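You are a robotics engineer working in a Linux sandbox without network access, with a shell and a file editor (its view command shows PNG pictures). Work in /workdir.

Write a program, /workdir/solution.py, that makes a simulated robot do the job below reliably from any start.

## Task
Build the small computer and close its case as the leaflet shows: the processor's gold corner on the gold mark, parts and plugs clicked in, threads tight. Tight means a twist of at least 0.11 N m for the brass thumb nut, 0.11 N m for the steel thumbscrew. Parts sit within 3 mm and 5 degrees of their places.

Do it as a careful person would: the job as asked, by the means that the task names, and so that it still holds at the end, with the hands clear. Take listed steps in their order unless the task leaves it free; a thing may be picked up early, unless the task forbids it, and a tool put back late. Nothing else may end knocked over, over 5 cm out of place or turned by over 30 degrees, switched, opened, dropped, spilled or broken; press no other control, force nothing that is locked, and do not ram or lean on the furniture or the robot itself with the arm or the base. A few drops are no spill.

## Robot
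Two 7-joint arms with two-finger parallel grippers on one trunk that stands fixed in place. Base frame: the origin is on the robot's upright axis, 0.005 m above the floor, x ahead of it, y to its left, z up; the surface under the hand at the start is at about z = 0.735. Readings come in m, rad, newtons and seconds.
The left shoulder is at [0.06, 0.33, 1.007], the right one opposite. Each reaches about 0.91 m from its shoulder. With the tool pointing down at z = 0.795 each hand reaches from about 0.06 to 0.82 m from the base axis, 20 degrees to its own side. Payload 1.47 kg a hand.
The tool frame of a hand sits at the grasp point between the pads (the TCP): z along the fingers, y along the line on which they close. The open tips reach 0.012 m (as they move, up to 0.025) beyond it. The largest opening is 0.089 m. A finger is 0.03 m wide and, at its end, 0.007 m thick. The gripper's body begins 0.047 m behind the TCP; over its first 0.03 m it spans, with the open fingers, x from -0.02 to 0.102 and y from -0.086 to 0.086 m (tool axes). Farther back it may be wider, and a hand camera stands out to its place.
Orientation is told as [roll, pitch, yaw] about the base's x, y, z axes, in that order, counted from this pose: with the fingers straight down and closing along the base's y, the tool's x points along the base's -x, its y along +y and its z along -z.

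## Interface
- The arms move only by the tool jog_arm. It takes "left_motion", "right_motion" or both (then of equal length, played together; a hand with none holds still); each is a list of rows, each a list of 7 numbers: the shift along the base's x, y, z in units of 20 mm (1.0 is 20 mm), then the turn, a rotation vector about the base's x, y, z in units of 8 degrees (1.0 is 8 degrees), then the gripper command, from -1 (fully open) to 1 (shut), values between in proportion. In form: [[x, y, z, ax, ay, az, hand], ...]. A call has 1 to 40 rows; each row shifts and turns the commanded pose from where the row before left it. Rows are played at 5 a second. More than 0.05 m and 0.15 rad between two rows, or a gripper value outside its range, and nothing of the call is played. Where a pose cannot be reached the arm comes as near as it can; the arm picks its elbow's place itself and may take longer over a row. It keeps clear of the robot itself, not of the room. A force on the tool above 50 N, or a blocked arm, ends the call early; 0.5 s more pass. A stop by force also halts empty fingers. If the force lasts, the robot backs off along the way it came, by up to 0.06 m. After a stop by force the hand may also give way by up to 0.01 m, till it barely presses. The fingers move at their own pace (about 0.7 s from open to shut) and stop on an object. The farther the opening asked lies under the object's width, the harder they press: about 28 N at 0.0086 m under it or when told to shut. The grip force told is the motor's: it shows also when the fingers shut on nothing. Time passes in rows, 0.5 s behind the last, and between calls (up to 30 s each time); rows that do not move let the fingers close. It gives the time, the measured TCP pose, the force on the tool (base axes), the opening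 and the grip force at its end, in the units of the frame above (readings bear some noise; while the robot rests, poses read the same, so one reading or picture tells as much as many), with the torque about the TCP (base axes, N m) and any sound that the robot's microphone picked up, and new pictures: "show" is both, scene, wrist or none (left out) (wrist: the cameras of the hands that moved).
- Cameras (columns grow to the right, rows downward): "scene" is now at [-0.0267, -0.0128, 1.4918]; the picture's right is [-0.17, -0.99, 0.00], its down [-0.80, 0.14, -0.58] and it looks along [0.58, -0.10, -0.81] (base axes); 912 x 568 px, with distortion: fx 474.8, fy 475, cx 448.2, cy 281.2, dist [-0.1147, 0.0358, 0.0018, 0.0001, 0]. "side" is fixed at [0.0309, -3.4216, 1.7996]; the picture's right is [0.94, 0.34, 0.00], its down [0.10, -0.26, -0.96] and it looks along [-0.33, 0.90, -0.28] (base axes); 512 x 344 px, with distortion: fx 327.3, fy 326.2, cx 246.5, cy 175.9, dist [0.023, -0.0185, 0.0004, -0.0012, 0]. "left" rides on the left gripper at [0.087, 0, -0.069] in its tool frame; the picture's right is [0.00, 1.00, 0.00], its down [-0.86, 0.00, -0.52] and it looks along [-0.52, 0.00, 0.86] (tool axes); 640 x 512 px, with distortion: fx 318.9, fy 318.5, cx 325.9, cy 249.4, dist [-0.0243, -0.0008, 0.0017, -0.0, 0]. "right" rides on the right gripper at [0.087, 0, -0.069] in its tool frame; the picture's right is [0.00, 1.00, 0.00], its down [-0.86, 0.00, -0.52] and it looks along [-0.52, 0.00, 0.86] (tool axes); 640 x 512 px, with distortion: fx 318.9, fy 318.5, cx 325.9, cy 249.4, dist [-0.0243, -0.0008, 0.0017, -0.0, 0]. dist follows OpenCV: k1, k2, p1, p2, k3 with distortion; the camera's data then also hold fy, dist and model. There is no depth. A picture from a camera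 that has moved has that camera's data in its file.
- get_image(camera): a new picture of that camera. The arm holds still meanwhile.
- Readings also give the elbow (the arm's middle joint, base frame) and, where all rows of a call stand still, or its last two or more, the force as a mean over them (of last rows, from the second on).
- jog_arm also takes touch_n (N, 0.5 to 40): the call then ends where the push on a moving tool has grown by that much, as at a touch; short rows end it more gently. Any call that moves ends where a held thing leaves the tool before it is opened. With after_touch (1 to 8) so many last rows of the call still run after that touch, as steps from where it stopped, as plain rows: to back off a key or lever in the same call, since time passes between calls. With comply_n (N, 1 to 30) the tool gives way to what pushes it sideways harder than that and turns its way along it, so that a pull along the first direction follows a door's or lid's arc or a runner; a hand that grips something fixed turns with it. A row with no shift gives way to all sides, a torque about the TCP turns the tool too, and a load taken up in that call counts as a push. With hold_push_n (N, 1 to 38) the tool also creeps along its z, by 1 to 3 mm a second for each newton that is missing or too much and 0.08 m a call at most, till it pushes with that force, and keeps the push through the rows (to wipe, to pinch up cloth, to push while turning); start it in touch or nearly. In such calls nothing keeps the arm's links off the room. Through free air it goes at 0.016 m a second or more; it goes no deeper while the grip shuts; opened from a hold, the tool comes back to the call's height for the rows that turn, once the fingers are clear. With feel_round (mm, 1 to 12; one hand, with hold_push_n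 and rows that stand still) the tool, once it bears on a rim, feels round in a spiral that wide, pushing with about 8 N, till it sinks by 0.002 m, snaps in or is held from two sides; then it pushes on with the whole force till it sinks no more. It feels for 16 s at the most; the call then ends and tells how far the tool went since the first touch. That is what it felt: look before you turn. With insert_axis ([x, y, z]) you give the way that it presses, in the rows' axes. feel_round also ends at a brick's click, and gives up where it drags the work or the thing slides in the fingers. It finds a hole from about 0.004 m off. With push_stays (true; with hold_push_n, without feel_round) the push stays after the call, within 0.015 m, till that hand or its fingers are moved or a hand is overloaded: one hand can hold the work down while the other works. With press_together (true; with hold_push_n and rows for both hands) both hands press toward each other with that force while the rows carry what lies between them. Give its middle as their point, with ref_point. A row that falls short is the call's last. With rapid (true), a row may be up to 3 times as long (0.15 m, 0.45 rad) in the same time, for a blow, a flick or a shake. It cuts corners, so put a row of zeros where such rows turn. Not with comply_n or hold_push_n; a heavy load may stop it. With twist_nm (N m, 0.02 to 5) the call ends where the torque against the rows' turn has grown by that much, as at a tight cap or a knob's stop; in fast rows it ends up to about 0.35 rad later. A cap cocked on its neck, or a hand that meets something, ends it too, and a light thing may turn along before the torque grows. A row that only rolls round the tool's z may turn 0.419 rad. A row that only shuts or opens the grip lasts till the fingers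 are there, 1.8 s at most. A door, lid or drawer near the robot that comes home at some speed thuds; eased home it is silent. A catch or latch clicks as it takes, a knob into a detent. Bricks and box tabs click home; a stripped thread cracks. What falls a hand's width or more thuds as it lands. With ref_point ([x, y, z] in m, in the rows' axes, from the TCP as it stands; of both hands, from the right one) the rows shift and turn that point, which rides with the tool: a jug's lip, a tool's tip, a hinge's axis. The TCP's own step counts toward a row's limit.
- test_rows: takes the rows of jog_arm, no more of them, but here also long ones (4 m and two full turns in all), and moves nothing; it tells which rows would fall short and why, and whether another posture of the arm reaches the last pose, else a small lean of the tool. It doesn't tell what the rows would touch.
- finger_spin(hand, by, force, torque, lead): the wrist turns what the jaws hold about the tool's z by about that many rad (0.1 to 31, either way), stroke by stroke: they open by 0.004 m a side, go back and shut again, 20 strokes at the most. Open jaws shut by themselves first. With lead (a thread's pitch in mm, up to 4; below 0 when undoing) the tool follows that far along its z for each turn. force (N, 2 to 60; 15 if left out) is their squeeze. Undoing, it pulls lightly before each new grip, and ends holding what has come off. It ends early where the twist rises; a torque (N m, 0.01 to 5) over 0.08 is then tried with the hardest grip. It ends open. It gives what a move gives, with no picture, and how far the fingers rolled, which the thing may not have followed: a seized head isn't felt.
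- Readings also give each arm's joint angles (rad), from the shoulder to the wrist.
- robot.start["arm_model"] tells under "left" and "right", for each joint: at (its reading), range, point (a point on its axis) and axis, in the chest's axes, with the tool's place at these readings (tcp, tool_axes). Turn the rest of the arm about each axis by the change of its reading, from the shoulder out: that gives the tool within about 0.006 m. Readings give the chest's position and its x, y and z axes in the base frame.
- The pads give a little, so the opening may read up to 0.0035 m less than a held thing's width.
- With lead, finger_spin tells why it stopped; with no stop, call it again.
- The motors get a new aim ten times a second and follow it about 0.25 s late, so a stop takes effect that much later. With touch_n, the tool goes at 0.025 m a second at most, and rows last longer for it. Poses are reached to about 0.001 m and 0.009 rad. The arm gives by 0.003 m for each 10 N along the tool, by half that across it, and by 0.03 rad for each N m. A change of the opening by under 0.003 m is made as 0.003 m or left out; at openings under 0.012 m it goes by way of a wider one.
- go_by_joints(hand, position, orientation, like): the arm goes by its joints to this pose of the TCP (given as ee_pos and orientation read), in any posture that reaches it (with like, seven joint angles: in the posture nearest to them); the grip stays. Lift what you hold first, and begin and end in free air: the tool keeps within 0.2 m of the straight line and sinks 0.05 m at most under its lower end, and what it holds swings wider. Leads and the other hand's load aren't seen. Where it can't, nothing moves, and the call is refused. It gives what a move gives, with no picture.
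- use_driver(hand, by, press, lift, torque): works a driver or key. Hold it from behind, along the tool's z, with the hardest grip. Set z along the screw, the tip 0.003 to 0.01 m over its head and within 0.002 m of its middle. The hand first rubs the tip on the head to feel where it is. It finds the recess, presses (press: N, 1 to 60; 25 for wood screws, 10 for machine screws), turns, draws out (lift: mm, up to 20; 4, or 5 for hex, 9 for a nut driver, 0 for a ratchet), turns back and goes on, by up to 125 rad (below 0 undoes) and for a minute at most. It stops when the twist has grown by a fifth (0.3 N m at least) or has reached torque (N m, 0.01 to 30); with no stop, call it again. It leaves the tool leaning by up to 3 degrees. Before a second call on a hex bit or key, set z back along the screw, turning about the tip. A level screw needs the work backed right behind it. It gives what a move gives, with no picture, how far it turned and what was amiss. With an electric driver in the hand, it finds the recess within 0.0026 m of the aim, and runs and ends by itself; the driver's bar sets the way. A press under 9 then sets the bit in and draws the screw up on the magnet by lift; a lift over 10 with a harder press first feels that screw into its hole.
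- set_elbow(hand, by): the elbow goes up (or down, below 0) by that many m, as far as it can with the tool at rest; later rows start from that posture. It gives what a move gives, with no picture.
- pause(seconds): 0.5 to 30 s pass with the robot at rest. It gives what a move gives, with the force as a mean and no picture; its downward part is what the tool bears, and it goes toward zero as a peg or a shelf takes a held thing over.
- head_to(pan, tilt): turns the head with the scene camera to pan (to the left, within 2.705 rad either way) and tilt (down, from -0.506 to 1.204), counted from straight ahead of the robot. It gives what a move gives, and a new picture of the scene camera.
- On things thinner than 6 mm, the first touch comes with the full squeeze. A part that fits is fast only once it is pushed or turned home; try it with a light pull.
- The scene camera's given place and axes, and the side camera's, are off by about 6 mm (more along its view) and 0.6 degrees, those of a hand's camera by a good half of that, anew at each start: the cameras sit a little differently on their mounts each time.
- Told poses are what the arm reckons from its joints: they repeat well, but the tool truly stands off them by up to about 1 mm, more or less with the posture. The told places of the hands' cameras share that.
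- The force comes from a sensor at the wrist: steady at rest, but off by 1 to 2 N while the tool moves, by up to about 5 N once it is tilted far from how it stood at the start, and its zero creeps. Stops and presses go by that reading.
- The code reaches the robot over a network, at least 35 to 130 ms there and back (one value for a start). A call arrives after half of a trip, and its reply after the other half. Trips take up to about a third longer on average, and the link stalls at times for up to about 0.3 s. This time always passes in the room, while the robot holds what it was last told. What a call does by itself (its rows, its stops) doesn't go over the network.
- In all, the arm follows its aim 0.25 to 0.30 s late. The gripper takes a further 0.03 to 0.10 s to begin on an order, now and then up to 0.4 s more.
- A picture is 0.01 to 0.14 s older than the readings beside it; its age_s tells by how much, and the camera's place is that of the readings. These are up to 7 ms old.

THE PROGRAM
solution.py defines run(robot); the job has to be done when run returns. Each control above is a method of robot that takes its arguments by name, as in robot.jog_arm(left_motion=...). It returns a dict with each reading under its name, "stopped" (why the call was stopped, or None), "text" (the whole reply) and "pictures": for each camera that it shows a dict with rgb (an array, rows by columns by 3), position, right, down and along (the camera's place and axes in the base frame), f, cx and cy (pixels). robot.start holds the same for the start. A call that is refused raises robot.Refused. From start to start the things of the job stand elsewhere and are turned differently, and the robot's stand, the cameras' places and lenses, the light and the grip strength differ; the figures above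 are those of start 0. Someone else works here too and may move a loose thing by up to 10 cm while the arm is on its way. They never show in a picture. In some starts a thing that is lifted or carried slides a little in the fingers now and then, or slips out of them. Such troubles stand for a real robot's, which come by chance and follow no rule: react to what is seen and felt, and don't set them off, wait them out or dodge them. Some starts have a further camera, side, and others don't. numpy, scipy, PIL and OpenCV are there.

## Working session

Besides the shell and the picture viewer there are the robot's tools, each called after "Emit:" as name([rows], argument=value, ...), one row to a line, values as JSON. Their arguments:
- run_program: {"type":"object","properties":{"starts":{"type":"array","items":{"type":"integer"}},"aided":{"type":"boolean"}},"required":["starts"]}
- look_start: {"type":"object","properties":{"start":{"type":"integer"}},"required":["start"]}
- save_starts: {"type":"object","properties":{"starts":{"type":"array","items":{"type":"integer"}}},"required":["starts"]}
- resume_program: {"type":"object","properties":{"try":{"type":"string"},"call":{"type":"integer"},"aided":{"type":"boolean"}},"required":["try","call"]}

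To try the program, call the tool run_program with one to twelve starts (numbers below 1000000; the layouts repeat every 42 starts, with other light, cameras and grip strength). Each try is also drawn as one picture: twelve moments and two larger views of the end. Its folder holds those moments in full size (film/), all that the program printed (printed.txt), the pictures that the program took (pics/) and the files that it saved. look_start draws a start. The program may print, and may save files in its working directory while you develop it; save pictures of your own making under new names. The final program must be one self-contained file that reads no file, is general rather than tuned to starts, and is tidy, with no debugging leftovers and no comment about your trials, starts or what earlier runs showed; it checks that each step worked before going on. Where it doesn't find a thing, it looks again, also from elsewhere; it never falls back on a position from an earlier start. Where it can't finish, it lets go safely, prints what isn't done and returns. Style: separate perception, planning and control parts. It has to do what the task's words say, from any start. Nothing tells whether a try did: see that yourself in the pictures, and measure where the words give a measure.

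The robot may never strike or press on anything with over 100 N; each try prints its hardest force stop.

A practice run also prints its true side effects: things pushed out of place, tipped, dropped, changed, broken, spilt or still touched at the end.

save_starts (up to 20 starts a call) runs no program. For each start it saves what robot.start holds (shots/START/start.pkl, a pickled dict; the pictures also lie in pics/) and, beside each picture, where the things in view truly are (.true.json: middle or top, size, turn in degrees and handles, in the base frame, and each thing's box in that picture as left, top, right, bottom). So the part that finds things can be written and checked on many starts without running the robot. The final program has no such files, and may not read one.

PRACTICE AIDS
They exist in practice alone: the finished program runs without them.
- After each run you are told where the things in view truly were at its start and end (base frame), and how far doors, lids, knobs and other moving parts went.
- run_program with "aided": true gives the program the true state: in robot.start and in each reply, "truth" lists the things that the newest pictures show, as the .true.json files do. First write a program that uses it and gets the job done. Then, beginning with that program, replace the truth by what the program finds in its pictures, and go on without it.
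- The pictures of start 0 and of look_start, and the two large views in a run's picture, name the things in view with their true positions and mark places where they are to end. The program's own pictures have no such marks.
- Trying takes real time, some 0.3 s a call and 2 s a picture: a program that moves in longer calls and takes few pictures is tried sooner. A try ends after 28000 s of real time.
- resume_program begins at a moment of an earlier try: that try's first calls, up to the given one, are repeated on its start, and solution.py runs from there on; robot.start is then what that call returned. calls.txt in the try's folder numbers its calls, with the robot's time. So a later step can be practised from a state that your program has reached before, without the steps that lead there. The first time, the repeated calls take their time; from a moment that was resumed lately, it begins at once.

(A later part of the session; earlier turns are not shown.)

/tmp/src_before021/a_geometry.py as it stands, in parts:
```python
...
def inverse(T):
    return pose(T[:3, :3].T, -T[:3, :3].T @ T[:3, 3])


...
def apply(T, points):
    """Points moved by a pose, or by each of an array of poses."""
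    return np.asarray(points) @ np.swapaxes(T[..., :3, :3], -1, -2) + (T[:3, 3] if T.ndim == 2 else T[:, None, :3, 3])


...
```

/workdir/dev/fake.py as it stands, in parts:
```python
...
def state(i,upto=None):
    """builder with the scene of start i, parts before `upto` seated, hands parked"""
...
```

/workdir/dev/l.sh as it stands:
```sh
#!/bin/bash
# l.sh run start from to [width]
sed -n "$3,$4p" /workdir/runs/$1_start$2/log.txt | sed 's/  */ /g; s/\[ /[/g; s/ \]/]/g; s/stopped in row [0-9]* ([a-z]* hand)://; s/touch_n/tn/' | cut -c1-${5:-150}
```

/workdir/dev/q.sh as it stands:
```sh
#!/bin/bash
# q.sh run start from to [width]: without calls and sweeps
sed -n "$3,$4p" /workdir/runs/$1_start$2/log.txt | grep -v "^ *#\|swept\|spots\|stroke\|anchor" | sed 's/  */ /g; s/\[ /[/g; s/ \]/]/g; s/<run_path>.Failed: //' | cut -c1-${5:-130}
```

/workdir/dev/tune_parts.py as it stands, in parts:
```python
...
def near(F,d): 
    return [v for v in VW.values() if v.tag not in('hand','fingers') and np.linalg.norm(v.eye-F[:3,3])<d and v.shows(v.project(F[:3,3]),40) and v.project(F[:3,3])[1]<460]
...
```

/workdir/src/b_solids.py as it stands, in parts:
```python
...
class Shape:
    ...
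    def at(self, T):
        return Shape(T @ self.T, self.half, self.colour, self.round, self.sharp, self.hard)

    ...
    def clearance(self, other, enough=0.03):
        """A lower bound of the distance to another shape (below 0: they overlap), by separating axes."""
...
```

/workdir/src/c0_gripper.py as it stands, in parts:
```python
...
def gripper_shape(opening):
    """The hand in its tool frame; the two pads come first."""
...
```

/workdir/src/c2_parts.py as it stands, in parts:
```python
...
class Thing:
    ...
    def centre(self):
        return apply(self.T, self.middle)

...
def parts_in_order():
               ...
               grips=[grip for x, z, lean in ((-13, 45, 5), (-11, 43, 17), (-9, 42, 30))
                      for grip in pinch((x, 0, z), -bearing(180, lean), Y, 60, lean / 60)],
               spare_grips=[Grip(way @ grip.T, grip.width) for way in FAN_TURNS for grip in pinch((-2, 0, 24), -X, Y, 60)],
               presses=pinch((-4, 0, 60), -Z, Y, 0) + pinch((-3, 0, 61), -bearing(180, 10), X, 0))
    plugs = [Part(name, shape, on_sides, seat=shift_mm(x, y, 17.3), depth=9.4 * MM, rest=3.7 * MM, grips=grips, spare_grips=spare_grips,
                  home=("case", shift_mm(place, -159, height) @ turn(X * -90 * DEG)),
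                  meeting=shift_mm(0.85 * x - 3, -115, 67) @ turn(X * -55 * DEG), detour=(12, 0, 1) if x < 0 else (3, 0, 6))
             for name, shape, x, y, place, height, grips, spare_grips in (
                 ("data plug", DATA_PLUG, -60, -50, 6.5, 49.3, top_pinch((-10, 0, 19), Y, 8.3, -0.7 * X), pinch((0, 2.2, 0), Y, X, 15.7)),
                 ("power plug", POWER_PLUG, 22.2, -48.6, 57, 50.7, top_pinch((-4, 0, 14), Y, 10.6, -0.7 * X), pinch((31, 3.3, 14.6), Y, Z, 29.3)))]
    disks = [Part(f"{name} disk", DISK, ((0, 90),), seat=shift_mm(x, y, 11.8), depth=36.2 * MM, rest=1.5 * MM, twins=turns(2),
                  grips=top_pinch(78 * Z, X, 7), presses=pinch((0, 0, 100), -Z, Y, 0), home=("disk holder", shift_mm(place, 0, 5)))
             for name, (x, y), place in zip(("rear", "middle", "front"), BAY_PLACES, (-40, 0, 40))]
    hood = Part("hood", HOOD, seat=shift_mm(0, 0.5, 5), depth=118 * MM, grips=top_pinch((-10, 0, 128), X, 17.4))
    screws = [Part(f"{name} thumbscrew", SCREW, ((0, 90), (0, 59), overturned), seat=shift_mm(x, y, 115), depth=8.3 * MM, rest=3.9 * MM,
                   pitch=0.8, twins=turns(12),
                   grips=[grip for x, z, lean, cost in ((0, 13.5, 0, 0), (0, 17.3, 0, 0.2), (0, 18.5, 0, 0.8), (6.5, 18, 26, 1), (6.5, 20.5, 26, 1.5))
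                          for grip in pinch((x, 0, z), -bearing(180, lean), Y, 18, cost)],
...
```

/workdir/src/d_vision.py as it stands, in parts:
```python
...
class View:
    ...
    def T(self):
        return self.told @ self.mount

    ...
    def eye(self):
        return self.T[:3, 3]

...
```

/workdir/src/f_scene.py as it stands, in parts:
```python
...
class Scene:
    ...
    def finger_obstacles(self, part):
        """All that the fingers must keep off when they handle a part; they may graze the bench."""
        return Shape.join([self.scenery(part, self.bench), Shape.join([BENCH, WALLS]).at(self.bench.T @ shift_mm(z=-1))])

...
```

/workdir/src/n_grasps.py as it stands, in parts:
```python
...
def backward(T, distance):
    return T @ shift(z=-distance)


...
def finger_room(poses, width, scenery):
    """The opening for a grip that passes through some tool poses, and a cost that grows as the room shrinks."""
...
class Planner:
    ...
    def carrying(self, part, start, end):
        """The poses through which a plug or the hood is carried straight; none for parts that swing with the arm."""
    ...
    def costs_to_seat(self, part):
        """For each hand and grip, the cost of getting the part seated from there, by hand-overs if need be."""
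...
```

```bash
cd /workdir && cat dev/fake.py; cat dev/t_chain.py; cat src/m_paths.py
```

```text
class Fake:
    """kinematic stand-in"""
    class Refused(Exception): pass
    def __init__(s,i):
        s.start=pickle.load(open(f'/workdir/shots/{i}/start.pkl' if i<12 else f'/workdir/known/{i}_start.pkl','rb')); s.d=dict(s.start,stopped=None); s.d.pop('arm_model'); s.d['pictures']=pickle.load(open('/workdir/shots/0/start.pkl','rb'))['pictures']; s.H={k:Hand(s,k,s.d) for k in('left','right')}
    def go_by_joints(s,hand,position,orientation,like): s.d.update({hand+'_ee_pos':position,hand+'_orientation':orientation,hand+'_joint angles':like}); s.d['time']+=2.5; s.d['stopped']=None; return dict(s.d)
    def jog_arm(s,**k):
        far={}
        for side,h in s.H.items():
            T=h.T
            for r in k.get(side+'_motion',[]):
                T=pose((turn(np.array(r[3:6])*8*DEG)@T)[:3,:3],T[:3,3]+np.array(r[:3])*.02); s.d[side+'_width']=max((1-r[6])*WIDEST/2,s.w.get(side,0)); s.d['time']+=.2
            if side+'_motion' in k:
                Q=h.kinematics.postures(T)
                while not len(Q): T=stepped(T,0.2*step_between(T,h.T)); Q=h.kinematics.postures(T); far['out of reach']=1
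                q=Q[np.abs(Q-h.joints).max(1).argmin()]
                s.go_by_joints(side,T[:3,3],Rotation.from_matrix((T@TOOL_DOWN)[:3,:3]).as_euler('xyz'),q); s.d['time']-=2
        s.last=str(k.keys()); return dict(s.d,stopped='twist' if 'twist_nm' in k else None,**far)
    last=''; w={}
    def finger_spin(s,**k): return dict(s.d,stopped='torque asked')
    def get_image(s,camera): return s.d
def dry(i,run,only=()):
    global save_view,ATTEMPTS
    save_view=lambda *a:None; ATTEMPTS=3
    R=Fake(i); B=Builder(R); S=B.scene; F=pickle.load(open(f'/workdir/known/{i}.pkl','rb'))[1]
    def fc(v): S.case.T=F[0]; S.bench.T=F[1]; S.leaflet.T=F[0]@shift(.18,.33); return True
    def ff(v):
        log('views',len(v))
        for t,T in zip(S.things,F): t.T=T
        return True
    S.find_case=fc; S.calibrate=lambda *v:True; S.orient=lambda *a:None; S.find_fixtures=ff; B.track_down=lambda p:False; S.find=lambda p,v,t=None:setattr(p,'astray',False) or 1; S.follow=lambda *a,**k:True; S.anchor=lambda v:[np.eye(4)]*len(v)
    g=B.grasp
    def grasp(st,p,*a): R.w[st.hand.side]=st.grip.width; return g(st,p,*a)
    B.grasp=grasp; S.settle=lambda *a:None; sd=B.screw_down; B.screw_down=lambda *a:sd(*a) or True; ph=B.press_home; B.press_home=lambda p:ph(p) or B.planner.pressing(p) is not None
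    def pr(h,*a): h.clicked=True; return 0
    B.press=pr; ld=B.lay_down
    def lay(h):
        p=h.part; ld(h); m=apply(p.T,p.middle); r=min((flat_pose(0,0,S.level,a*DEG)@r for r in p.rests for a in range(0,360,5)),key=lambda T:min(gap(T@w,p.T)[1] for w in p.twins)); p.T=shift(*(m-apply(r,p.middle))[:2])@r
    B.lay_down=lay
    B.survey()
    for p in S.parts:
        t=time.time(); log('PART',p.name)
        try:
            if not only or any(o in p.name for o in only): persist(B.install,p)
        except Exception as e: log('GAVEUP',p.name,e if isinstance(e,Failed) else traceback.format_exc())
        for h in B.hands: h.part=None
        p.T=S.case.T@p.seat; p.seated=True; p.home=('case',p.seat); log('  cpu %.1f'%(time.time()-t))
    log('calls',NCALL[0],'time',R.d['time']); return B
def state(i,upto=None):
    """builder with the scene of start i, parts before `upto` seated, hands parked"""
    global save_view
    save_view=lambda *a:None
    R=Fake(i); B=Builder(R); S=B.scene
    for t,T in zip(S.things,pickle.load(open(f'/workdir/known/{i}.pkl','rb'))[1]): t.T=T
    for h in B.hands: h.swing(B.planner.parked[h])
    for p in S.parts:
        if upto is None or upto in p.name: return B,S,B.planner,p
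        p.T=S.case.T@p.seat; p.seated=True; p.home=('case',p.seat)
# t_chain.py seed count names...: random resting poses; chain of steps until seated
exec(open('/workdir/dev/lab.py').read()); exec(open('/workdir/dev/fake.py').read())
import warnings; warnings.simplefilter('ignore')
EV=[]
def log(*a):
    k=str(a[0]).strip()
    if k in('pick','hand over','set aside','nudge'): EV.append(a[1][0].upper() if k=='pick' else {'hand over':'>','set aside':'_','nudge':'n'}[k])
def rig(B):
    S=B.scene; R=B.hands[0].robot; g=B.grasp; ld=B.lay_down
    S.orient=S.settle=lambda *a:None; S.follow=lambda *a,**k:True; B.search=lambda p,v=():setattr(p,'astray',False); B.take_overview=lambda *a:None; B.put_in=lambda st:EV.append('.')
    def grasp(st,p): R.w[st.hand.side]=st.grip.width; return g(st,p)
    def lay(h):
        p=h.part; T=p.T; ld(h); m=apply(T,p.middle); r=min((flat_pose(0,0,S.level,a*DEG)@r@w for r in p.rests for a in range(0,360,5) for w in (FAN_TURNS if p.shape is FAN else p.twins)),key=lambda U:gap(U,T)[1]); p.T=shift(*(m-apply(r,p.middle))[:2])@r
    B.grasp,B.lay_down=grasp,lay
seed,count=map(int,sys.argv[1:3])
for name in sys.argv[3:]:
    name=name.replace('_',' '); rnd=np.random.default_rng(seed)
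    for k in range(len(state(0,name)[3].rests)):
        out=[]; t=time.time()
        for _ in range(count):
            i=int(rnd.integers(32)); i+=i==23; B,S,P,p=state(i,name); rig(B); p.home=None
            while True:
                p.T=S.case.T@flat_pose(rnd.uniform(-.19,.17),rnd.uniform(-.3,.5) if p.pitch else rnd.uniform(.0,.5),0,rnd.uniform(0,7))@p.rests[k]@(FAN_TURNS[rnd.integers(8)] if p.shape is FAN else np.eye(4))
                if p.placed.clearance(S.scenery(p,S.bench))>0.022: break
            EV.clear()
            try: B.bring_in(p)
            except Failed as e: EV.append('!'+str(e)[:0])
            out.append('%d:'%i+''.join(EV))
        print(name,p.tilts[k],*out,'(%.0fs)'%((time.time()-t)/count),flush=True)
HAND_BALLS = np.array([(0, side * y, z, r) for side in (-1, 1)
                       for y, z, r in ((0.015, 0.005, 0.025), (0.04, -0.005, 0.025), (0.06, -0.055, 0.03))]
                      + [(0, 0, -0.09, 0.055), (0.094, 0, -0.082, 0.025)])
SHOULDER_BALLS = (0, 0.11), (0.14, 0.06)  # depth under the shoulder and radius
FOLLOW_LIMIT = 1.0


class Reach:
    """Postures and joint paths of one arm that keep off the obstacles and off the other arm's balls."""

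    def __init__(self, kinematics, obstacles, other_balls=None, load=None):
        self.kinematics, self.obstacles, self.other_balls = kinematics, obstacles, other_balls
        self.hand_balls = HAND_BALLS if load is None else np.vstack([HAND_BALLS, np.c_[load.corners(), np.full(8, 0.005)]])

    def balls(self, joints):
        """Places (postures by balls) and radii of the balls of the arm, then of the hand and its load."""
        tools, places = self.kinematics.forward(joints)
        return (np.concatenate([places, apply(tools, self.hand_balls[:, :3])], 1),
                np.r_[self.kinematics.ball_radii, self.hand_balls[:, 3]])

    def room(self, joints, with_hand=True):
        """The clearance of each ball in each posture; without the hand, that counts against the robot itself only."""
        places, radii = self.balls(joints)
        arm, room = len(self.kinematics.ball_radii), np.ones(places.shape[:2])
        count = len(radii) if with_hand else arm
        room[:, :count] = self.obstacles.distance(places[:, :count])
        for depth, radius in SHOULDER_BALLS:
            room[:, arm:] = np.minimum(room[:, arm:], np.linalg.norm(places[:, arm:] - self.kinematics.shoulder + depth * Z, axis=2) - radius)
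        if self.other_balls is not None:
            others, other_radii = self.other_balls
            apart = cdist(places.reshape(-1, 3), others.reshape(-1, 3)) - np.tile(other_radii, len(others))
            room = np.minimum(room, apart.min(1).reshape(room.shape))
        return room - radii

    def hand_room(self, T):
        """The clearance of the hand and its load at a tool pose, or at each of an array of them."""
        return (self.obstacles.distance(apply(T, self.hand_balls[:, :3])) - self.hand_balls[:, 3]).min(-1)

    def above(self, T):
        """The tool pose, raised until the hand and its load are clear of the obstacles."""
        poses = np.array([shift(z=height) @ T for height in np.arange(0, 0.25, 0.01)])
        room = self.hand_room(poses)
        return poses[np.argmax(room > min(0.02, room.max() - 0.003))]

    def strain(self, joints):
        """How awkward each posture is."""
        swivel = self.kinematics.swivel(self.kinematics.forward(joints)[1])
        return (0.5 * swivel ** 2 + 0.06 * joints[:, 2] ** 2 + 0.04 * joints[:, 4] ** 2
                + 32 * np.maximum(0, 0.25 - self.kinematics.margin(joints)) ** 2
                + 3 * np.maximum(0, 0.8 - joints[:, 3]) + 2 * np.maximum(0, 0.35 - np.abs(joints[:, 5])))

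    def posture(self, poses, near=None, pull=0.05):
        """The best posture at the first pose from which the tool can go straight through the others, and its cost."""
        costs, later = 0, None
        for T in reversed(poses):
            joints = self.kinematics.postures(T)
            if not len(joints):
                return None, np.inf
            own = self.strain(joints)
            keep = np.argsort(own)[:70]
            joints, room = joints[keep], self.room(joints[keep], with_hand=False).min(1)
            own = np.where(room > 0.005, own[keep] / len(poses) + 1500 * np.maximum(0, 0.045 - room) ** 2, np.inf)
            if later is not None:
                change = np.abs(joints[:, None] - later).max(2)
                own += (costs + np.where(change < FOLLOW_LIMIT, change ** 2, np.inf)).min(1)
            costs, later = own, joints
        if near is not None:
            costs = costs + pull * np.abs(later - near).max(1) + 0.3 * (later[:, 5] * near[5] < 0)
        return later[costs.argmin()], costs.min()

    def passable(self, start, end):
        """Whether the straight way between two postures is free."""
        room = self.room(np.linspace(start, end, 4 + int(np.abs(end - start).max() / 0.08)))
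        return np.all(room > np.minimum(0.025, room[[0, -1]].min(0) - 0.004))

    def legs(self, start, end):
        """The straight way between two postures, cut into legs that are as direct as the robot demands."""
        tips, middle = self.kinematics.forward(np.linspace(start, end, 15))[0][:, :3, 3], (start + end) / 2
        if (tips[:, 2].min() > tips[[0, -1], 2].min() - 0.04
                and np.linalg.norm(tips - np.linspace(tips[0], tips[-1], 15), axis=1).max() < 0.17):
            return [end]
        return self.legs(start, middle) + self.legs(middle, end)

    def stopovers(self, start, end):
        """Postures near the way between two others, with the tool raised or drawn in."""
        for arm_share, roll_share in ((0, 0), (1, 1), (0.5, 0.5), (0, 1), (1, 0), (0.5, 0), (0.5, 1)):
            joints = start + (end - start) * np.r_[[arm_share] * 6, roll_share]
            T = self.kinematics.forward(joints)[0][0]
            inward = unit((0.4, self.kinematics.shoulder[1] * 0.7, T[2, 3]) - T[:3, 3])
            for offset in (0 * Z, 0.07 * Z, 0.16 * Z, -0.1 * T[:3, 2], 0.04 * Z + 0.14 * inward, 0.22 * Z + 0.12 * inward):
                options = self.kinematics.postures(shift(*offset) @ T)
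                if len(options):
                    options = options[np.argsort(np.sum((options - joints) ** 2, 1))[:30]]
                    yield options[np.minimum(self.room(options).min(1), 0.04).argmax()]

    def scattered(self, start, end):
        """Easy, free postures scattered round the way between two others, most densely at its ends."""
        chance = np.random.default_rng(0)
        shares, spreads = chance.uniform(-0.5, 1.5, (2000, 1)).clip(0, 1), chance.uniform(0.1, 0.45, (2000, 1))
        joints = start + (end - start) * shares + spreads * chance.normal(size=(2000, 7))
        easy = self.strain(joints) < 0.4 + self.strain(np.array([start, end])).max()
        return joints[easy & (self.kinematics.margin(joints) > 0.08) & (self.room(joints).min(1) > 0.045)][:150]

    def route_among(self, nodes):
        """The quickest free way from the first of some postures to the second, or None."""
        times = 0.9 + cdist(nodes, nodes)
        for _ in range(8 * len(nodes)):
            length, before = dijkstra(times, indices=0, return_predecessors=True)
            if not np.isfinite(length[1]):
                break
            path = [1]
            while path[0]:
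                path.insert(0, before[path[0]])
            blocked = next((leg for leg in zip(path, path[1:]) if not self.passable(*nodes[list(leg)])), None)
            if blocked is None:
                return [joints for leg in zip(path, path[1:]) for joints in self.legs(*nodes[list(leg)])]
            times[blocked] = np.inf
        return None

    def route(self, start, end, trail, roundabout=True):
        """Postures to pass through on the way from one to another, if any. The trail by which the arm came may lead out again."""
        if self.passable(start, end):
            return self.legs(start, end)
        nodes = np.array([start, end, *trail, *(joints for joints in self.stopovers(start, end) if self.room(joints).min() > 0.015)])
        return self.route_among(nodes) or roundabout and self.route_among(np.vstack([nodes, self.scattered(start, end)]))


def tool_to_see(target, direction, distance, toward):
    """The tool pose that puts the camera at a distance from the target, on the `toward` side of the fingers."""
    sight = facing(-direction, toward, target + direction * distance)
    return sight @ turn(Z * np.pi / 2) @ turn(X * -8 * DEG) @ inverse(CAMERA_ON_TOOL)
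```

```bash
cd /workdir && cat > dev/t_plug.py <<'EOF'
exec(open('/workdir/dev/lab.py').read()); exec(open('/workdir/dev/fake.py').read())
log=lambda *a:None
for name in ('data plug','power plug'):
    B,S,P,p=state(int(sys.argv[1]),name); home=p.T; sc=S.finger_obstacles(p)
    for g in p.spare_grips:
        carried=P.carrying(p,p.T,S.case.T@p.meeting); T=p.T@g.T
        print(name,[ '%.0f/%.1f'%(finger_room([U],g.width,sc)[0]*1e3,finger_room([U],g.width,sc)[1]) for U in (T,backward(T,.02),backward(T,.055),*(c@g.T for c in carried))])
        for U in (T,*(c@g.T for c in carried)):
            G=gripper_shape(g.width+0.008).at(U); near=sc[np.linalg.norm(sc.centre-U[:3,3],axis=1)<sc.radius+0.2]
            d=sorted((G[[i]].clearance(near[[j]],0.01),i,j) for i in range(len(G.centre)) for j in range(len(near.centre)))[:3]
            print('    ',[('%.1f'%(a*1e3),i,(apply(inverse(S.case.T),near.centre[j])*1e3).round().tolist()) for a,i,j in d])
    costs=P.costs_to_seat(p); print({(h.side[0],(*p.grips,*p.spare_grips).index(g)):round(c,1) for (h,g),c in costs.items() if np.isfinite(c)})
EOF
OMP_NUM_THREADS=1 python dev/t_plug.py 12
```

```text
data plug ['20/2.4', '34/0.0', '34/0.0', '34/0.0', '34/0.0']
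     [('-0.3', 2, [57.0, -141.0, 51.0]), ('0.7', 2, [57.0, -155.0, 51.0]), ('1.9', 1, [52.0, -123.0, 25.0])]
     [('4.4', 1, [-27.0, -123.0, 26.0]), ('6.1', 1, [-37.0, -123.0, 26.0]), ('7.1', 0, [52.0, -123.0, 25.0])]
     [('8.4', 1, [-57.0, -123.0, 27.0]), ('8.4', 0, [-37.0, -123.0, 26.0]), ('8.4', 1, [-67.0, -123.0, 26.0])]
data plug ['20/2.4', '34/0.0', '34/0.0', '34/0.0', '34/0.0']
     [('-0.3', 3, [57.0, -141.0, 51.0]), ('0.6', 3, [57.0, -155.0, 51.0]), ('1.9', 0, [52.0, -123.0, 25.0])]
     [('4.4', 0, [-27.0, -123.0, 26.0]), ('6.1', 0, [-37.0, -123.0, 26.0]), ('7.1', 1, [52.0, -123.0, 25.0])]
     [('8.4', 0, [-57.0, -123.0, 27.0]), ('8.4', 1, [-37.0, -123.0, 26.0]), ('8.4', 0, [-67.0, -123.0, 26.0])]
{('l', 0): 1.3, ('l', 1): 1.2, ('l', 2): 1.3, ('l', 3): 1.0, ('l', 4): 1.3, ('l', 5): 1.3, ('r', 0): 1.2, ('r', 1): 1.2, ('r', 2): 1.2, ('r', 3): 1.2, ('r', 4): 1.3, ('r', 5): 1.3, ('r', 6): 4.0, ('r', 7): 4.0}
power plug ['42/2.1', '47/0.0', '47/0.0', '47/0.0', '47/0.0']
     [('1.0', 6, [106.0, -79.0, 117.0]), ('2.7', 1, [52.0, -123.0, 25.0]), ('2.7', 0, [52.0, -123.0, 25.0])]
     [('10.0', 0, [-545.0, -75.0, -744.0]), ('10.0', 0, [-0.0, 0.0, 3.0]), ('10.0', 0, [116.0, 0.0, 64.0])]
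     [('10.0', 0, [-545.0, -75.0, -744.0]), ('10.0', 0, [-0.0, 0.0, 3.0]), ('10.0', 0, [116.0, 0.0, 64.0])]
power plug ['89/inf', '47/0.0', '47/0.0', '47/0.0', '47/0.0']
     [('-1.8', 10, [116.0, 0.0, 64.0]), ('1.0', 7, [106.0, -79.0, 117.0]), ('2.7', 0, [52.0, -123.0, 25.0])]
     [('10.0', 0, [-545.0, -75.0, -744.0]), ('10.0', 0, [-0.0, 0.0, 3.0]), ('10.0', 0, [116.0, 0.0, 64.0])]
     [('10.0', 0, [-545.0, -75.0, -744.0]), ('10.0', 0, [-0.0, 0.0, 3.0]), ('10.0', 0, [116.0, 0.0, 64.0])]
{('l', 0): 2.0, ('l', 4): 2.1, ('l', 5): 2.1, ('r', 0): 2.0, ('r', 4): 1.9, ('r', 5): 1.9, ('r', 6): 4.8, ('r', 7): 4.8}
```

```bash
cd /workdir && for a in "2 684 712" "13 1070 1086" "16 570 585"; do echo == $a; dev/l.sh 021 $a 175 | grep -v "swept\|^search"; done
```

```text
== 2 684 712
 pick right 6 cost 6.67 width 29.3 open 42.0 [736.8 -220.4 814.2 180. -0. -173.9]
 #608 t=995.0 R jog p [647.9 -467. 946.5] err [-0.2 0.7 0.2] F [-0.4 0.2 0.7] w 0.0 
 #609 t=996.6 R go_ p [549.4 -377.4 1094.7] err [0.1 0.4 0.3] F [-0.1 0.5 0.7] w 0.0 
 #611 t=998.3 R go_ p [684.6 -229. 1094.2] err [0.3 0.3 -0.2] F [0.2 0. 0.5] w 0.0 
 #613 t=999.5 R go_ p [684.3 -76.2 1094.1] err [-0. 0.1 -0.3] F [-0.4 0.1 0.6] w 0.0 
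 #615 t=1000.7 R go_ p [549.2 71.7 1094.3] err [-0.1 -0.5 -0.1] F [0.5 0.2 0.8] w 0.0 
 #617 t=1002.0 R jog p [548.9 71.9 1094.1] err [-0.4 -0.3 -0.3] F [0. 0.2 1.] w 42.2 
 #618 t=1005.0 R go_ p [736.8 -220.5 919.5] err [-0. -0.1 0.3] F [0.3 0.3 0.2] w 42.2 
 #619 t=1006.2 R jog p [736.5 -220.8 869.1] err [-0.3 -0.4 -0.1] F [0.2 0.6 0.7] w 42.2 
 follow power plug near 0.60 far 0.60 c 0.61 n 239 moved [0.93 -0.03 0.36 -0.01 0.01 -0.32]
 #621 t=1007.2 R jog p [738. -221.1 850.8] err [0.2 -0.5 1.2] F [-0.2 0.2 0.9] w 42.2 
 #622 t=1009.8 R jog {'tn': 6} p [737.5 -220.7 814.3] err [-0.2 -0.1 -0.3] F [0.2 0.6 0.8] w 42.2 
 #623 t=1011.0 R jog p [737.5 -220.6 814.6] err [-0.2 -0. -0.] F [0.1 0.8 0.7] w 29.9 
 #624 t=1012.2 R jog {'tn': 14} p [737.8 -221.1 824.] err [0.1 -0.5 -0.6] F [-0.2 0.6 -1.] w 29.9 
 follow power plug near 0.62 far 0.67 c 0.63 n 390 moved [0.24 -0.01 -0.06 1.63 2.58 0.18]
 hand over 4 cost 4.00 + 0.94 [692.2 -196.3 834.7 143.3 2.3 -175.3] [648.3 -168.2 831.4 -123. 12.3 -155.7]
 #626 t=1015.5 R jog {'tn': 7} p [694.8 -199.7 832.9] err [2.6 -3.4 -1.8] F [2.1 -2.3 -3.7] w 29.9  TOUCH 
FAILED <run_path>.Failed: the right hand was stopped on its way
 #627 t=1016.6 R jog {'tn': 14} p [694.8 -198.4 842.2] err [0. 1.3 -0.7] F [2.1 -1.8 -5.3] w 29.9 
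 follow power plug near 0.47 far 0.52 c 0.72 n 352 moved [1.92 0.52 -1.5 0.83 6.95 0.91]
 hand over 4 cost 4.03 + 0.94 [692.5 -196. 833.2 142.2 8.4 -178.8] [648.3 -168.2 831.4 -123. 12.3 -155.7]
 #629 t=1018.5 R jog {'tn': 7} p [692.6 -196. 834.] err [0.1 -0. 0.8] F [1.6 -1.9 -2.9] w 29.9 
 #630 t=1019.5 L jog p [400.1 339.7 1130.2] err [0.1 -0.3 0.2] F [0.2 0.5 0.] w 28.6 
 #631 t=1021.5 L go_ p [673. 241.5 1035.] err [-0.2 1.1 0.] F [-0.3 0.6 -2.3] w 28.6 
 #632 t=1023.6 L go_ p [585.9 -98.7 885.2] err [-0.4 0.3 -0.6] F [1.1 -0.2 -2.3] w 28.6 
 #633 t=1024.8 L jog p [620.6 -152.5 845.4] err [0.6 0.1 -0.3] F [1.2 -0.4 -2.1] w 28.6 
 follow power plug near 0.24 far 0.65 c 0.74 n 243 moved [2.51 3.42 -4.59 3.56 -7.7 -5.12]
 #635 t=1026.0 L jog p [622.6 -146.5 837.3] err [0.3 0.5 -0.3] F [1.3 -0.4 -2.2] w 28.6 
 #636 t=1028.6 L jog {'tn': 6} p [651.2 -164. 826.8] err [0.5 0.5 -0.3] F [1.1 -0.2 -2.3] w 28.6 
== 13 1070 1086
 #931 t=1595.7 R go_ p [581.2 -80.1 1099.7] err [0.3 -0.9 -0.2] F [0.8 0.1 0.4] w 0.0 
 #933 t=1597.2 R go_ p [581.2 73.5 1100.8] err [0.3 -0.3 0.9] F [1. -0.1 1.2] w 0.0 
 #935 t=1599.1 R go_ p [464.7 180.9 1100.4] err [-0.1 -0.9 0.5] F [0.5 0.5 -0.7] w 0.0 
 #937 t=1601.4 R jog p [464.7 181.7 1100.3] err [-0.1 -0.1 0.4] F [0.2 0.7 -0.5] w 42.4 
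 #938 t=1605.4 R go_ p [640.4 -62.6 925.2] err [0.1 0. 0.4] F [0.3 -0.1 0.6] w 42.4 
 #939 t=1606.7 R jog p [640.2 -63.4 874.5] err [-0.1 -0.7 -0.3] F [0.3 -0.1 0.9] w 42.4 
 follow power plug near 0.54 far 0.53 c 0.87 n 241 moved [0.21 0.37 0.17 -0.01 -0.01 -0.57]
 #941 t=1608.0 R jog p [640.1 -62.4 854.7] err [-0.5 0.2 -0.2] F [0.3 -0.2 1.] w 42.4 
 #942 t=1610.7 R jog {'tn': 6} p [640.4 -62.5 820.] err [-0.2 0.1 0.1] F [0.4 -0.2 0.7] w 42.4 
 #943 t=1611.8 R jog p [640.4 -62.4 820.1] err [-0.2 0.2 0.2] F [0.3 -0.4 0.7] w 29.9 
 #944 t=1613.1 R jog {'tn': 14} p [640.1 -62.7 829.6] err [-0.5 -0.1 -0.3] F [0.5 -0.1 -0.6] w 29.9 
 follow power plug near 0.57 far 0.59 c 0.89 n 394 moved [0.23 0.28 0.45 1.43 2.73 -0.49]
 hand over 4 cost 4.04 + 1.18 [593.5 -44.1 840.7 143.5 2. -169.7] [546.7 -20.4 836.9 -123. 12.3 -149.5]
 #946 t=1616.6 R jog {'tn': 7} p [597.3 -46.2 838.7] err [3.8 -2.1 -2.] F [2.3 -1.8 -5.9] w 29.9  TOUCH 
FAILED <run_path>.Failed: the right hand was stopped on its way
 #947 t=1617.8 R jog {'tn': 14} p [596.4 -46.8 847.2] err [-0.9 -0.6 -1.5] F [2.6 -0.8 -7.3] w 29.9 
 follow power plug near 0.46 far 0.45 c 0.85 n 393 moved [-0.08 0.05 -0.26 -0.03 0.14 -0.13]
== 16 570 585
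 #502 t=842.5 R go_ p [524.3 -14. 1087.7] err [0.6 -1.1 -0.1] F [-0.7 0.2 0.] w 0.0 {'UNLIKE': [-0.15, -0.0, 0.15, -0.0, -0.0, 0.0, 0.0]}
 #504 t=843.9 R go_ p [388.7 135.3 1088.] err [0. -0.3 0.2] F [-1. 0.9 0.1] w 0.0 
 #506 t=846.1 R jog p [388.9 135.5 1087.1] err [0.2 -0.1 -0.7] F [-0.9 0.5 -0.1] w 41.6 
 #507 t=851.1 R go_ p [558.3 -171.3 912.6] err [0.2 -0.2 -0.] F [0.5 -0.2 -0.2] w 41.6 
 #508 t=852.3 R jog p [557.4 -170.7 862.2] err [-0.7 0.4 -0.4] F [0.1 0. 0.1] w 41.6 
 follow power plug near 0.60 far 0.60 c 0.91 n 227 moved [0.45 0.85 -0.13 -0. 0.01 -0.41]
 #510 t=853.4 R jog p [558. -169.8 843.3] err [-0.5 0.6 0.8] F [0.6 -0.2 0.1] w 41.6 
 #511 t=856.0 R jog {'tn': 6} p [558.5 -170.4 807.3] err [-0. 0. -0.2] F [0.4 0. 0.] w 41.6 
 #512 t=857.6 R jog p [558.6 -170.2 807.8] err [0.1 0.2 0.3] F [0.7 0.3 1.4] w 29.9 
 #513 t=858.9 R jog {'tn': 14} p [558. -170.5 816.7] err [-0.5 -0.1 -0.8] F [0.6 -0.2 -1.3] w 29.9 
 follow power plug near 0.72 far 0.72 c 0.90 n 320 moved [0.54 0.49 0.17 0.76 1.52 -0.99]
 hand over 0 cost 3.50 + 1.31 [521.3 -137.7 828.4 144.2 0.7 170.7] [490.8 -100.2 824.7 -125. 0. 172.4]
 #515 t=862.3 R jog {'tn': 7} p [524.2 -141.4 828.1] err [2.9 -3.7 -0.3] F [1. -2.9 -6.9] w 29.9  TOUCH 
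FAILED <run_path>.Failed: the right hand was stopped on its way
 #516 t=863.5 R jog {'tn': 14} p [523.3 -141.6 836.6] err [-0.9 -0.2 -1.5] F [1.7 -2.7 -8.5] w 29.9 
 follow power plug near 0.57 far 0.56 c 0.88 n 329 moved [-0.03 0.03 -0.09 0.37 1.29 -0.01]
```

```bash
cd /workdir && cat > /tmp/el.py <<'EOF'
import numpy as np
from scipy.optimize import minimize
def energy(p,d,root,L,n=16,x0=None):
    # directions from root; ends clamped: first +z, last -d
    h=L/n
    def T(x): t=x.reshape(-1,3); return t/np.linalg.norm(t,axis=1)[:,None]
    def E(x):
        t=np.vstack([[0,0,1],T(x),-d]); w=np.r_[2,np.ones(n-1),2]; return (w*np.arccos(np.clip((t[1:]*t[:-1]).sum(1),-1,1))**2).sum()/h/2
    if x0 is None:
        s=np.linspace(0,1,n)[:,None]; x0=((1-s)**2*np.array([0,0,1])+2*s*(1-s)*np.array([(p-root)[0]/40,0.5,0.2])+s**2*-d).ravel()
    r=minimize(E,x0,constraints={'type':'eq','fun':lambda x:root+T(x).sum(0)*h-p},method='SLSQP',options=dict(maxiter=400,ftol=1e-11))
    return r.fun,r.x
def force(x,y,z,tilt,root,L,top):
    d=np.array([0,np.sin(np.radians(tilt)),np.cos(np.radians(tilt))]); p=np.array([x,y,z])+top*d
    e,x0=energy(p,d,root,L); return np.array([-(energy(p+0.3*k,d,root,L,x0=x0)[0]-e)/0.3 for k in np.eye(3)])*1e3
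np.set_printoptions(precision=1,suppress=True)
for L in (90,100):
    print(L)
    for c in ((57,-159,60,90),(16,-115,67,55),(28,-125,63,55),(28,-130,63,60),(36,-125,63,55),(36,-135,63,60),(22.2,-48.6,17.3,0),(22.2,-48.6,35,0),(22,-82,57,27),(28,-87,55,27)):
        print(c,force(*c,np.array([53.3,-75,25.]),L,37))
    for c in ((6.5,-159,59,90),(-54,-115,67,55),(-45,-125,67,55),(-60,-50,35,0)):
        print('data',c,force(*c,np.array([-21.2,-75,25.]),L,34.5))
EOF
OMP_NUM_THREADS=1 python /tmp/el.py; grep -h -A1 "hand over" runs/021_start*/log.txt | grep "'tn': 7" | sed 's/.*F \[/F [/' | tr '\n' ';'
```

```text
90
(57, -159, 60, 90) [ 0.2 -2.4  2. ]
(16, -115, 67, 55) [ 1.2 -1.2 -2.5]
(28, -125, 63, 55) [-0.1 -1.1 -0.2]
(28, -130, 63, 60) [-0.3 -1.1  0.3]
(36, -125, 63, 55) [-0.3 -1.3  0.3]
(36, -135, 63, 60) [-0.3 -1.2  0.6]
(22.2, -48.6, 17.3, 0) [-0.8  0.7 -0.5]
(22.2, -48.6, 35, 0) [-0.   0.  -2.1]
(22, -82, 57, 27) [ 1.3 -2.6 -6.6]
(28, -87, 55, 27) [-0.  -1.9 -3.8]
data (6.5, -159, 59, 90) [ 0.8 -1.6  1.3]
data (-54, -115, 67, 55) [ 0.4 -1.2 -1.3]
data (-45, -125, 67, 55) [ 0.1 -1.  -0.6]
data (-60, -50, 35, 0) [ 0.4 -0.3 -2.2]
100
(57, -159, 60, 90) [ 0.2 -2.2  1.8]
(16, -115, 67, 55) [-0.1 -1.  -0.4]
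(28, -125, 63, 55) [-0.5 -1.1  0.5]
(28, -130, 63, 60) [-0.6 -1.1  0.8]
(36, -125, 63, 55) [-0.5 -1.2  0.8]
(36, -135, 63, 60) [-0.5 -1.2  1. ]
(22.2, -48.6, 17.3, 0) [-0.9  0.8 -0.1]
(22.2, -48.6, 35, 0) [-0.5  0.4 -1. ]
(22, -82, 57, 27) [-0.2 -1.4 -2.4]
(28, -87, 55, 27) [-0.7 -1.2 -1.4]
data (6.5, -159, 59, 90) [ 1.  -1.5  1.3]
data (-54, -115, 67, 55) [-0.3 -1.   0. ]
data (-45, -125, 67, 55) [-0.4 -1.   0.4]
data (-60, -50, 35, 0) [-0.3  0.2 -1. ]
```

```bash
cd /workdir && python dev/ev.py 021 29 0 19 13 2>/dev/null | cut -c1-230; dev/q.sh 021 29 440 680 135 | grep -v "pressed\|wiggled\|down?" | head -60
```

```text
0 left memory module @4 seat D t seat NOT_CLICK@112 CAUGHT@117 t seat
0 right memory module @192 D t D t seat
0 network card @332 D t D t seat
0 data plug @453 D t ho seat
0 power plug @554 D t NO_ROOM@590 t NO_ROOM@604 t ho seat
13 left memory module @5 D t seat D t NO_ROOM@79 t NO_ROOM@94 t NO_ROOM@109 t NO_ROOM@127 ***
13 sound card @144 D t aside t aside t aside t aside t aside NO_GRIP@331 t aside t aside t aside t aside t aside NO_GRIP@497 t aside t aside t aside t aside t aside NO_GRIP@661 t aside SLIP@693 STOPPED@695 ***
13 network card @724 seat D t c NOT_FOUND@796 t c NOT_FOUND@849 t c NOT_FOUND@898 t c NOT_FOUND@936 t c NOT_FOUND@976 ***
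13 power plug @1053 ho STOPPED@1084 ho seat
13 middle disk @1167 seat D t ho D t NO_ROOM@1266 t NO_ROOM@1281 t NO_ROOM@1296 t NO_ROOM@1311 ***
19 rear thumb nut @4 SLIP@19 t c NOT_FOUND@67 t c NOT_FOUND@114 t c NOT_FOUND@163 t c NOT_FOUND@212 t c NOT_FOUND@262 ***
19 sound card @279 seat D t D t ho seat
19 power plug @485 D t NO_ROOM@525 t NO_ROOM@541 t MET@568 t NO_ROOM@586 t MET@611 ***
19 front disk @634 D t seat
29 processor @4 seat D t D t NO_ROOM@82 t NO_ROOM@99 t aside t seat SLIP@178 t ho seat
29 cooler @247 seat D t ho seat
29 right memory module @337 seat D t ho seat NOT_CLICK@580 CAUGHT@585 t seat NOT_CLICK@669 seat NOT_FAST@753 t seat NOT_CLICK@821 *** aside
29 sound card @854 D t aside t aside t SLIP@970 t aside t aside t aside t aside t aside SLIP@1153 t aside t aside t aside t aside t aside NO_GRIP@1315 t aside t aside t SLIP@1426 t aside t aside t aside t aside t aside NO_GRIP@159
29 power plug @1672 SLIP@1683 ho STOPPED@1721 ho seat
 pick left 6 cost 6.79 width 6.8 open 24.7 [605.4 506.1 771.9 155.7 -0. 2.3]
 follow right memory module near 0.27 far 0.37 c 0.21 n 200 moved [0.01 -6.59 -0.09 -8.85 0.88 -0.79]
 trace [([590, 499], 0.59)]
search right memory module (0.17 s0.27 c0.25 p0.27 n478 [563. 509. 752.]) (0.16 s0.22 c0.27 p0.41 n426 [562. 502. 757.])
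search right memory module (0.28 s0.34 c0.31 p0.54 n447 [563. 508. 756.]) (0.25 s0.23 c0.38 p0.78 n477 [563. 501. 757.]) (0.19 s0.21 c0
 settle right memory module 0.34 0.34 [0.43 -0.01 -0.01 -0. 0.03 -0.01] [-0.44 0.17 -0.1 0.16 0.35 0.58]
 orient right memory module [-1.11 1.11]
search right memory module (0.17 s0.19 c0.34 p0.61 n463 [558. 499. 749.]) (0.08 s0.22 c0.29 p0.50 n510 [568. 506. 738.])
search right memory module (0.33 s0.30 c0.43 p0.72 n606 [566. 502. 768.]) (0.33 s0.35 c0.37 p0.57 n531 [562. 505. 764.]) (0.25 s0.25 c0
 settle right memory module 0.33 0.41 [-4.2 0.14 0.04 0. 0.03 -0.06] [-4.19 3.04 -0.46 4.68 -0.27 0.09]
 orient right memory module [0. 0.]
 pick left 6 cost 6.79 width 6.8 open 24.7 [605.2 505.8 774.2 155.6 0. 2.2]
 follow right memory module near 0.40 far 0.34 c 0.14 n 180 moved [1.11 -3.82 1.26 -5.87 0.33 -0.33]
 trace [([587, 499], 0.58)]
search right memory module (0.19 s0.30 c0.25 p0.27 n498 [564. 509. 751.]) (0.11 s0.18 c0.25 p0.20 n457 [566. 513. 741.])
search right memory module (0.28 s0.33 c0.33 p0.52 n422 [566. 509. 750.]) (0.28 s0.33 c0.32 p0.52 n423 [566. 509. 752.]) (0.27 s0.32 c0
 settle right memory module 0.33 0.35 [-2.75 0.06 -0.34 0.01 0.18 -0.05] [-2.14 4.07 0.09 3.88 0.24 -2.91]
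 orient right memory module [-1.28 1.28]
search right memory module (0.14 s0.19 c0.27 p0.41 n455 [569. 507. 742.]) (0.13 s0.28 c0.23 p-0.17 n277 [566. 507. 739.])
search right memory module (0.36 s0.34 c0.41 p0.72 n576 [564. 503. 766.]) (0.30 s0.29 c0.39 p0.73 n595 [564. 503. 765.]) (0.24 s0.23 c0
 settle right memory module 0.32 0.38 [-1.76 0.05 -0.01 -0. -0.01 0.02] [-1.91 4.94 -0.51 7.9 -0.5 -0.21]
 orient right memory module [0. 0.]
 pick left 6 cost 7.02 width 6.8 open 24.7 [605.5 507.4 772.7 150.7 0. 1.6]
 follow right memory module near 0.33 far 0.34 c 0.32 n 172 moved [-0.56 0.19 0.81 -0.49 0.56 0.28]
 follow right memory module near 0.32 far 0.36 c 0.29 n 58 moved [-1.96 -0.07 -3.59 -0.54 2.64 -0.04]
 hand over 1 cost 2.84 + 1.17 [450.1 327.5 970.2 99.8 -79.5 -44.7] [425.6 306.4 926.6 -99.8 -79.4 -25.4]
REFUSED right go_by_joints [0.32 0.19 0.12 2.07 0.07 0.11 -0.13] {'hand': array('right', dtype='<U5'), 'position': array([0.36, 0.22, 0
REFUSED right go_by_joints [0.59 0.48 0.23 2.13 0.13 -0.63 -0.11] {'hand': array('right', dtype='<U5'), 'position': array([0.36, 0.22, 
 follow right memory module near 0.71 far 0.78 c 0.43 n 149 moved [0.21 2.44 -7.65 0.42 -0.09 -0.32]
 seat cost 0.09 open 24.7 [514.3 114. 794.6 -180. 0.1 6.8]
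 watch 
 follow right memory module near 0.40 far 0.53 c 0.34 n 292 moved [8.87 -0.03 -5.05 -3.06 5.09 0.31]
 over seat [12.22 -1.54 32.1 -3.27 -5.1 -0.27]
 follow right memory module near 0.53 far 0.52 c 0.37 n 302 moved [-0.65 0.9 -3.09 -0.21 -2.42 -0.49]
 over seat [-1.27 -1.06 29.2 -0.02 2.55 0.76]
 FELT right memory module [-1.43 -1.7 1.65 -0.53 0.66 -0.19]
 follow right memory module near 0.68 far 0.72 c 0.28 n 260 moved [-2.11 1.39 4.67 -0.15 -0.36 0.09]
FAILED the right memory module did not click in
FAILED the right memory module is caught
 trace [([491, 559], 0.52), ([518, 109], 0.47)]
 at home right memory module s0.84 c0.70 p0.86 n342 [-2.08 -2.15 -1.8 -0.43 0.16 0.16]
search right memory module (0.47 s0.52 c0.38 p0.47 n388 [505. 97. 761.]) (0.44 s0.51 c0.37 p0.42 n392 [515. 98. 761.]) (0.26 s0.28 c0.3
search right memory module (0.49 s0.39 c0.50 p0.81 n576 [500. 557. 784.]) (0.44 s0.50 c0.38 p0.42 n382 [515. 98. 762.]) (0.43 s0.57 c0.
 pick left 1 cost 0.24 width 6.8 open 24.7 [512.7 111.9 794.8 179.6 0.1 7.]
 follow right memory module near 0.68 far 0.68 c 0.20 n 130 moved [-0.45 -0.23 -0.04 0. -0. 0.04]
 seat cost 0.12 open 24.7 [514.7 114. 794.1 -180. 0. 6.9]
 watch 
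 follow right memory module near 0.50 far 0.56 c 0.30 n 361 moved [-0.2 0.6 -0.38 -3.48 -0.27 -0.06]
 over seat [1.54 -0.75 26.94 -3.61 0.51 0.02]
 follow right memory module near 0.60 far 0.60 c 0.28 n 321 moved [0.17 0.29 -0.06 0.49 0.37 0.07]
 over seat [0.22 -0.38 26.96 0.6 -0.26 0.1]
 FELT right memory module [-0.97 -1.67 0.87 0.31 0.25 -0.02]
 follow right memory module near 0.57 far 0.56 c 0.23 n 282 moved [-0.32 1.34 2.99 0.59 0.44 0.14]
FAILED the right memory module did not click in
 seat cost 0.11 open 24.7 [513.8 113.3 786.5 -177.2 0.8 7.1]
 watch 
```

```bash
cd /workdir && sed -n '/^def .*mark\|^def face_/,$p' src/e_detect.py | head -75; grep -n "MEMORY" -A3 src/c1_shapes.py | cut -c1-200
```

```text
98:MEMORY = Shape.of(box(133, 1.4, (0, 31.5), BOARD_GREEN), box(124, 6.8, (8, 34), BLUE))
99-SOUND_CARD, NETWORK_CARD = card_shape((140, 35, 35), BLACK, 21), card_shape(CARD_GREEN, STEEL, 35)
100-DISK = Shape.of(box(7, 70, (0, 100), DARK), box(7.1, 60, (27, 95.5), (175, 172, 165), hard=False))
101-POWER_PLUG = Shape.of(box(50, 9.2, (0, 7.2), BLACK), box(52, 10.6, (7.2, 29.3), DARK), rod(0, 0, (29.3, 37), 6.8, DARK))
```

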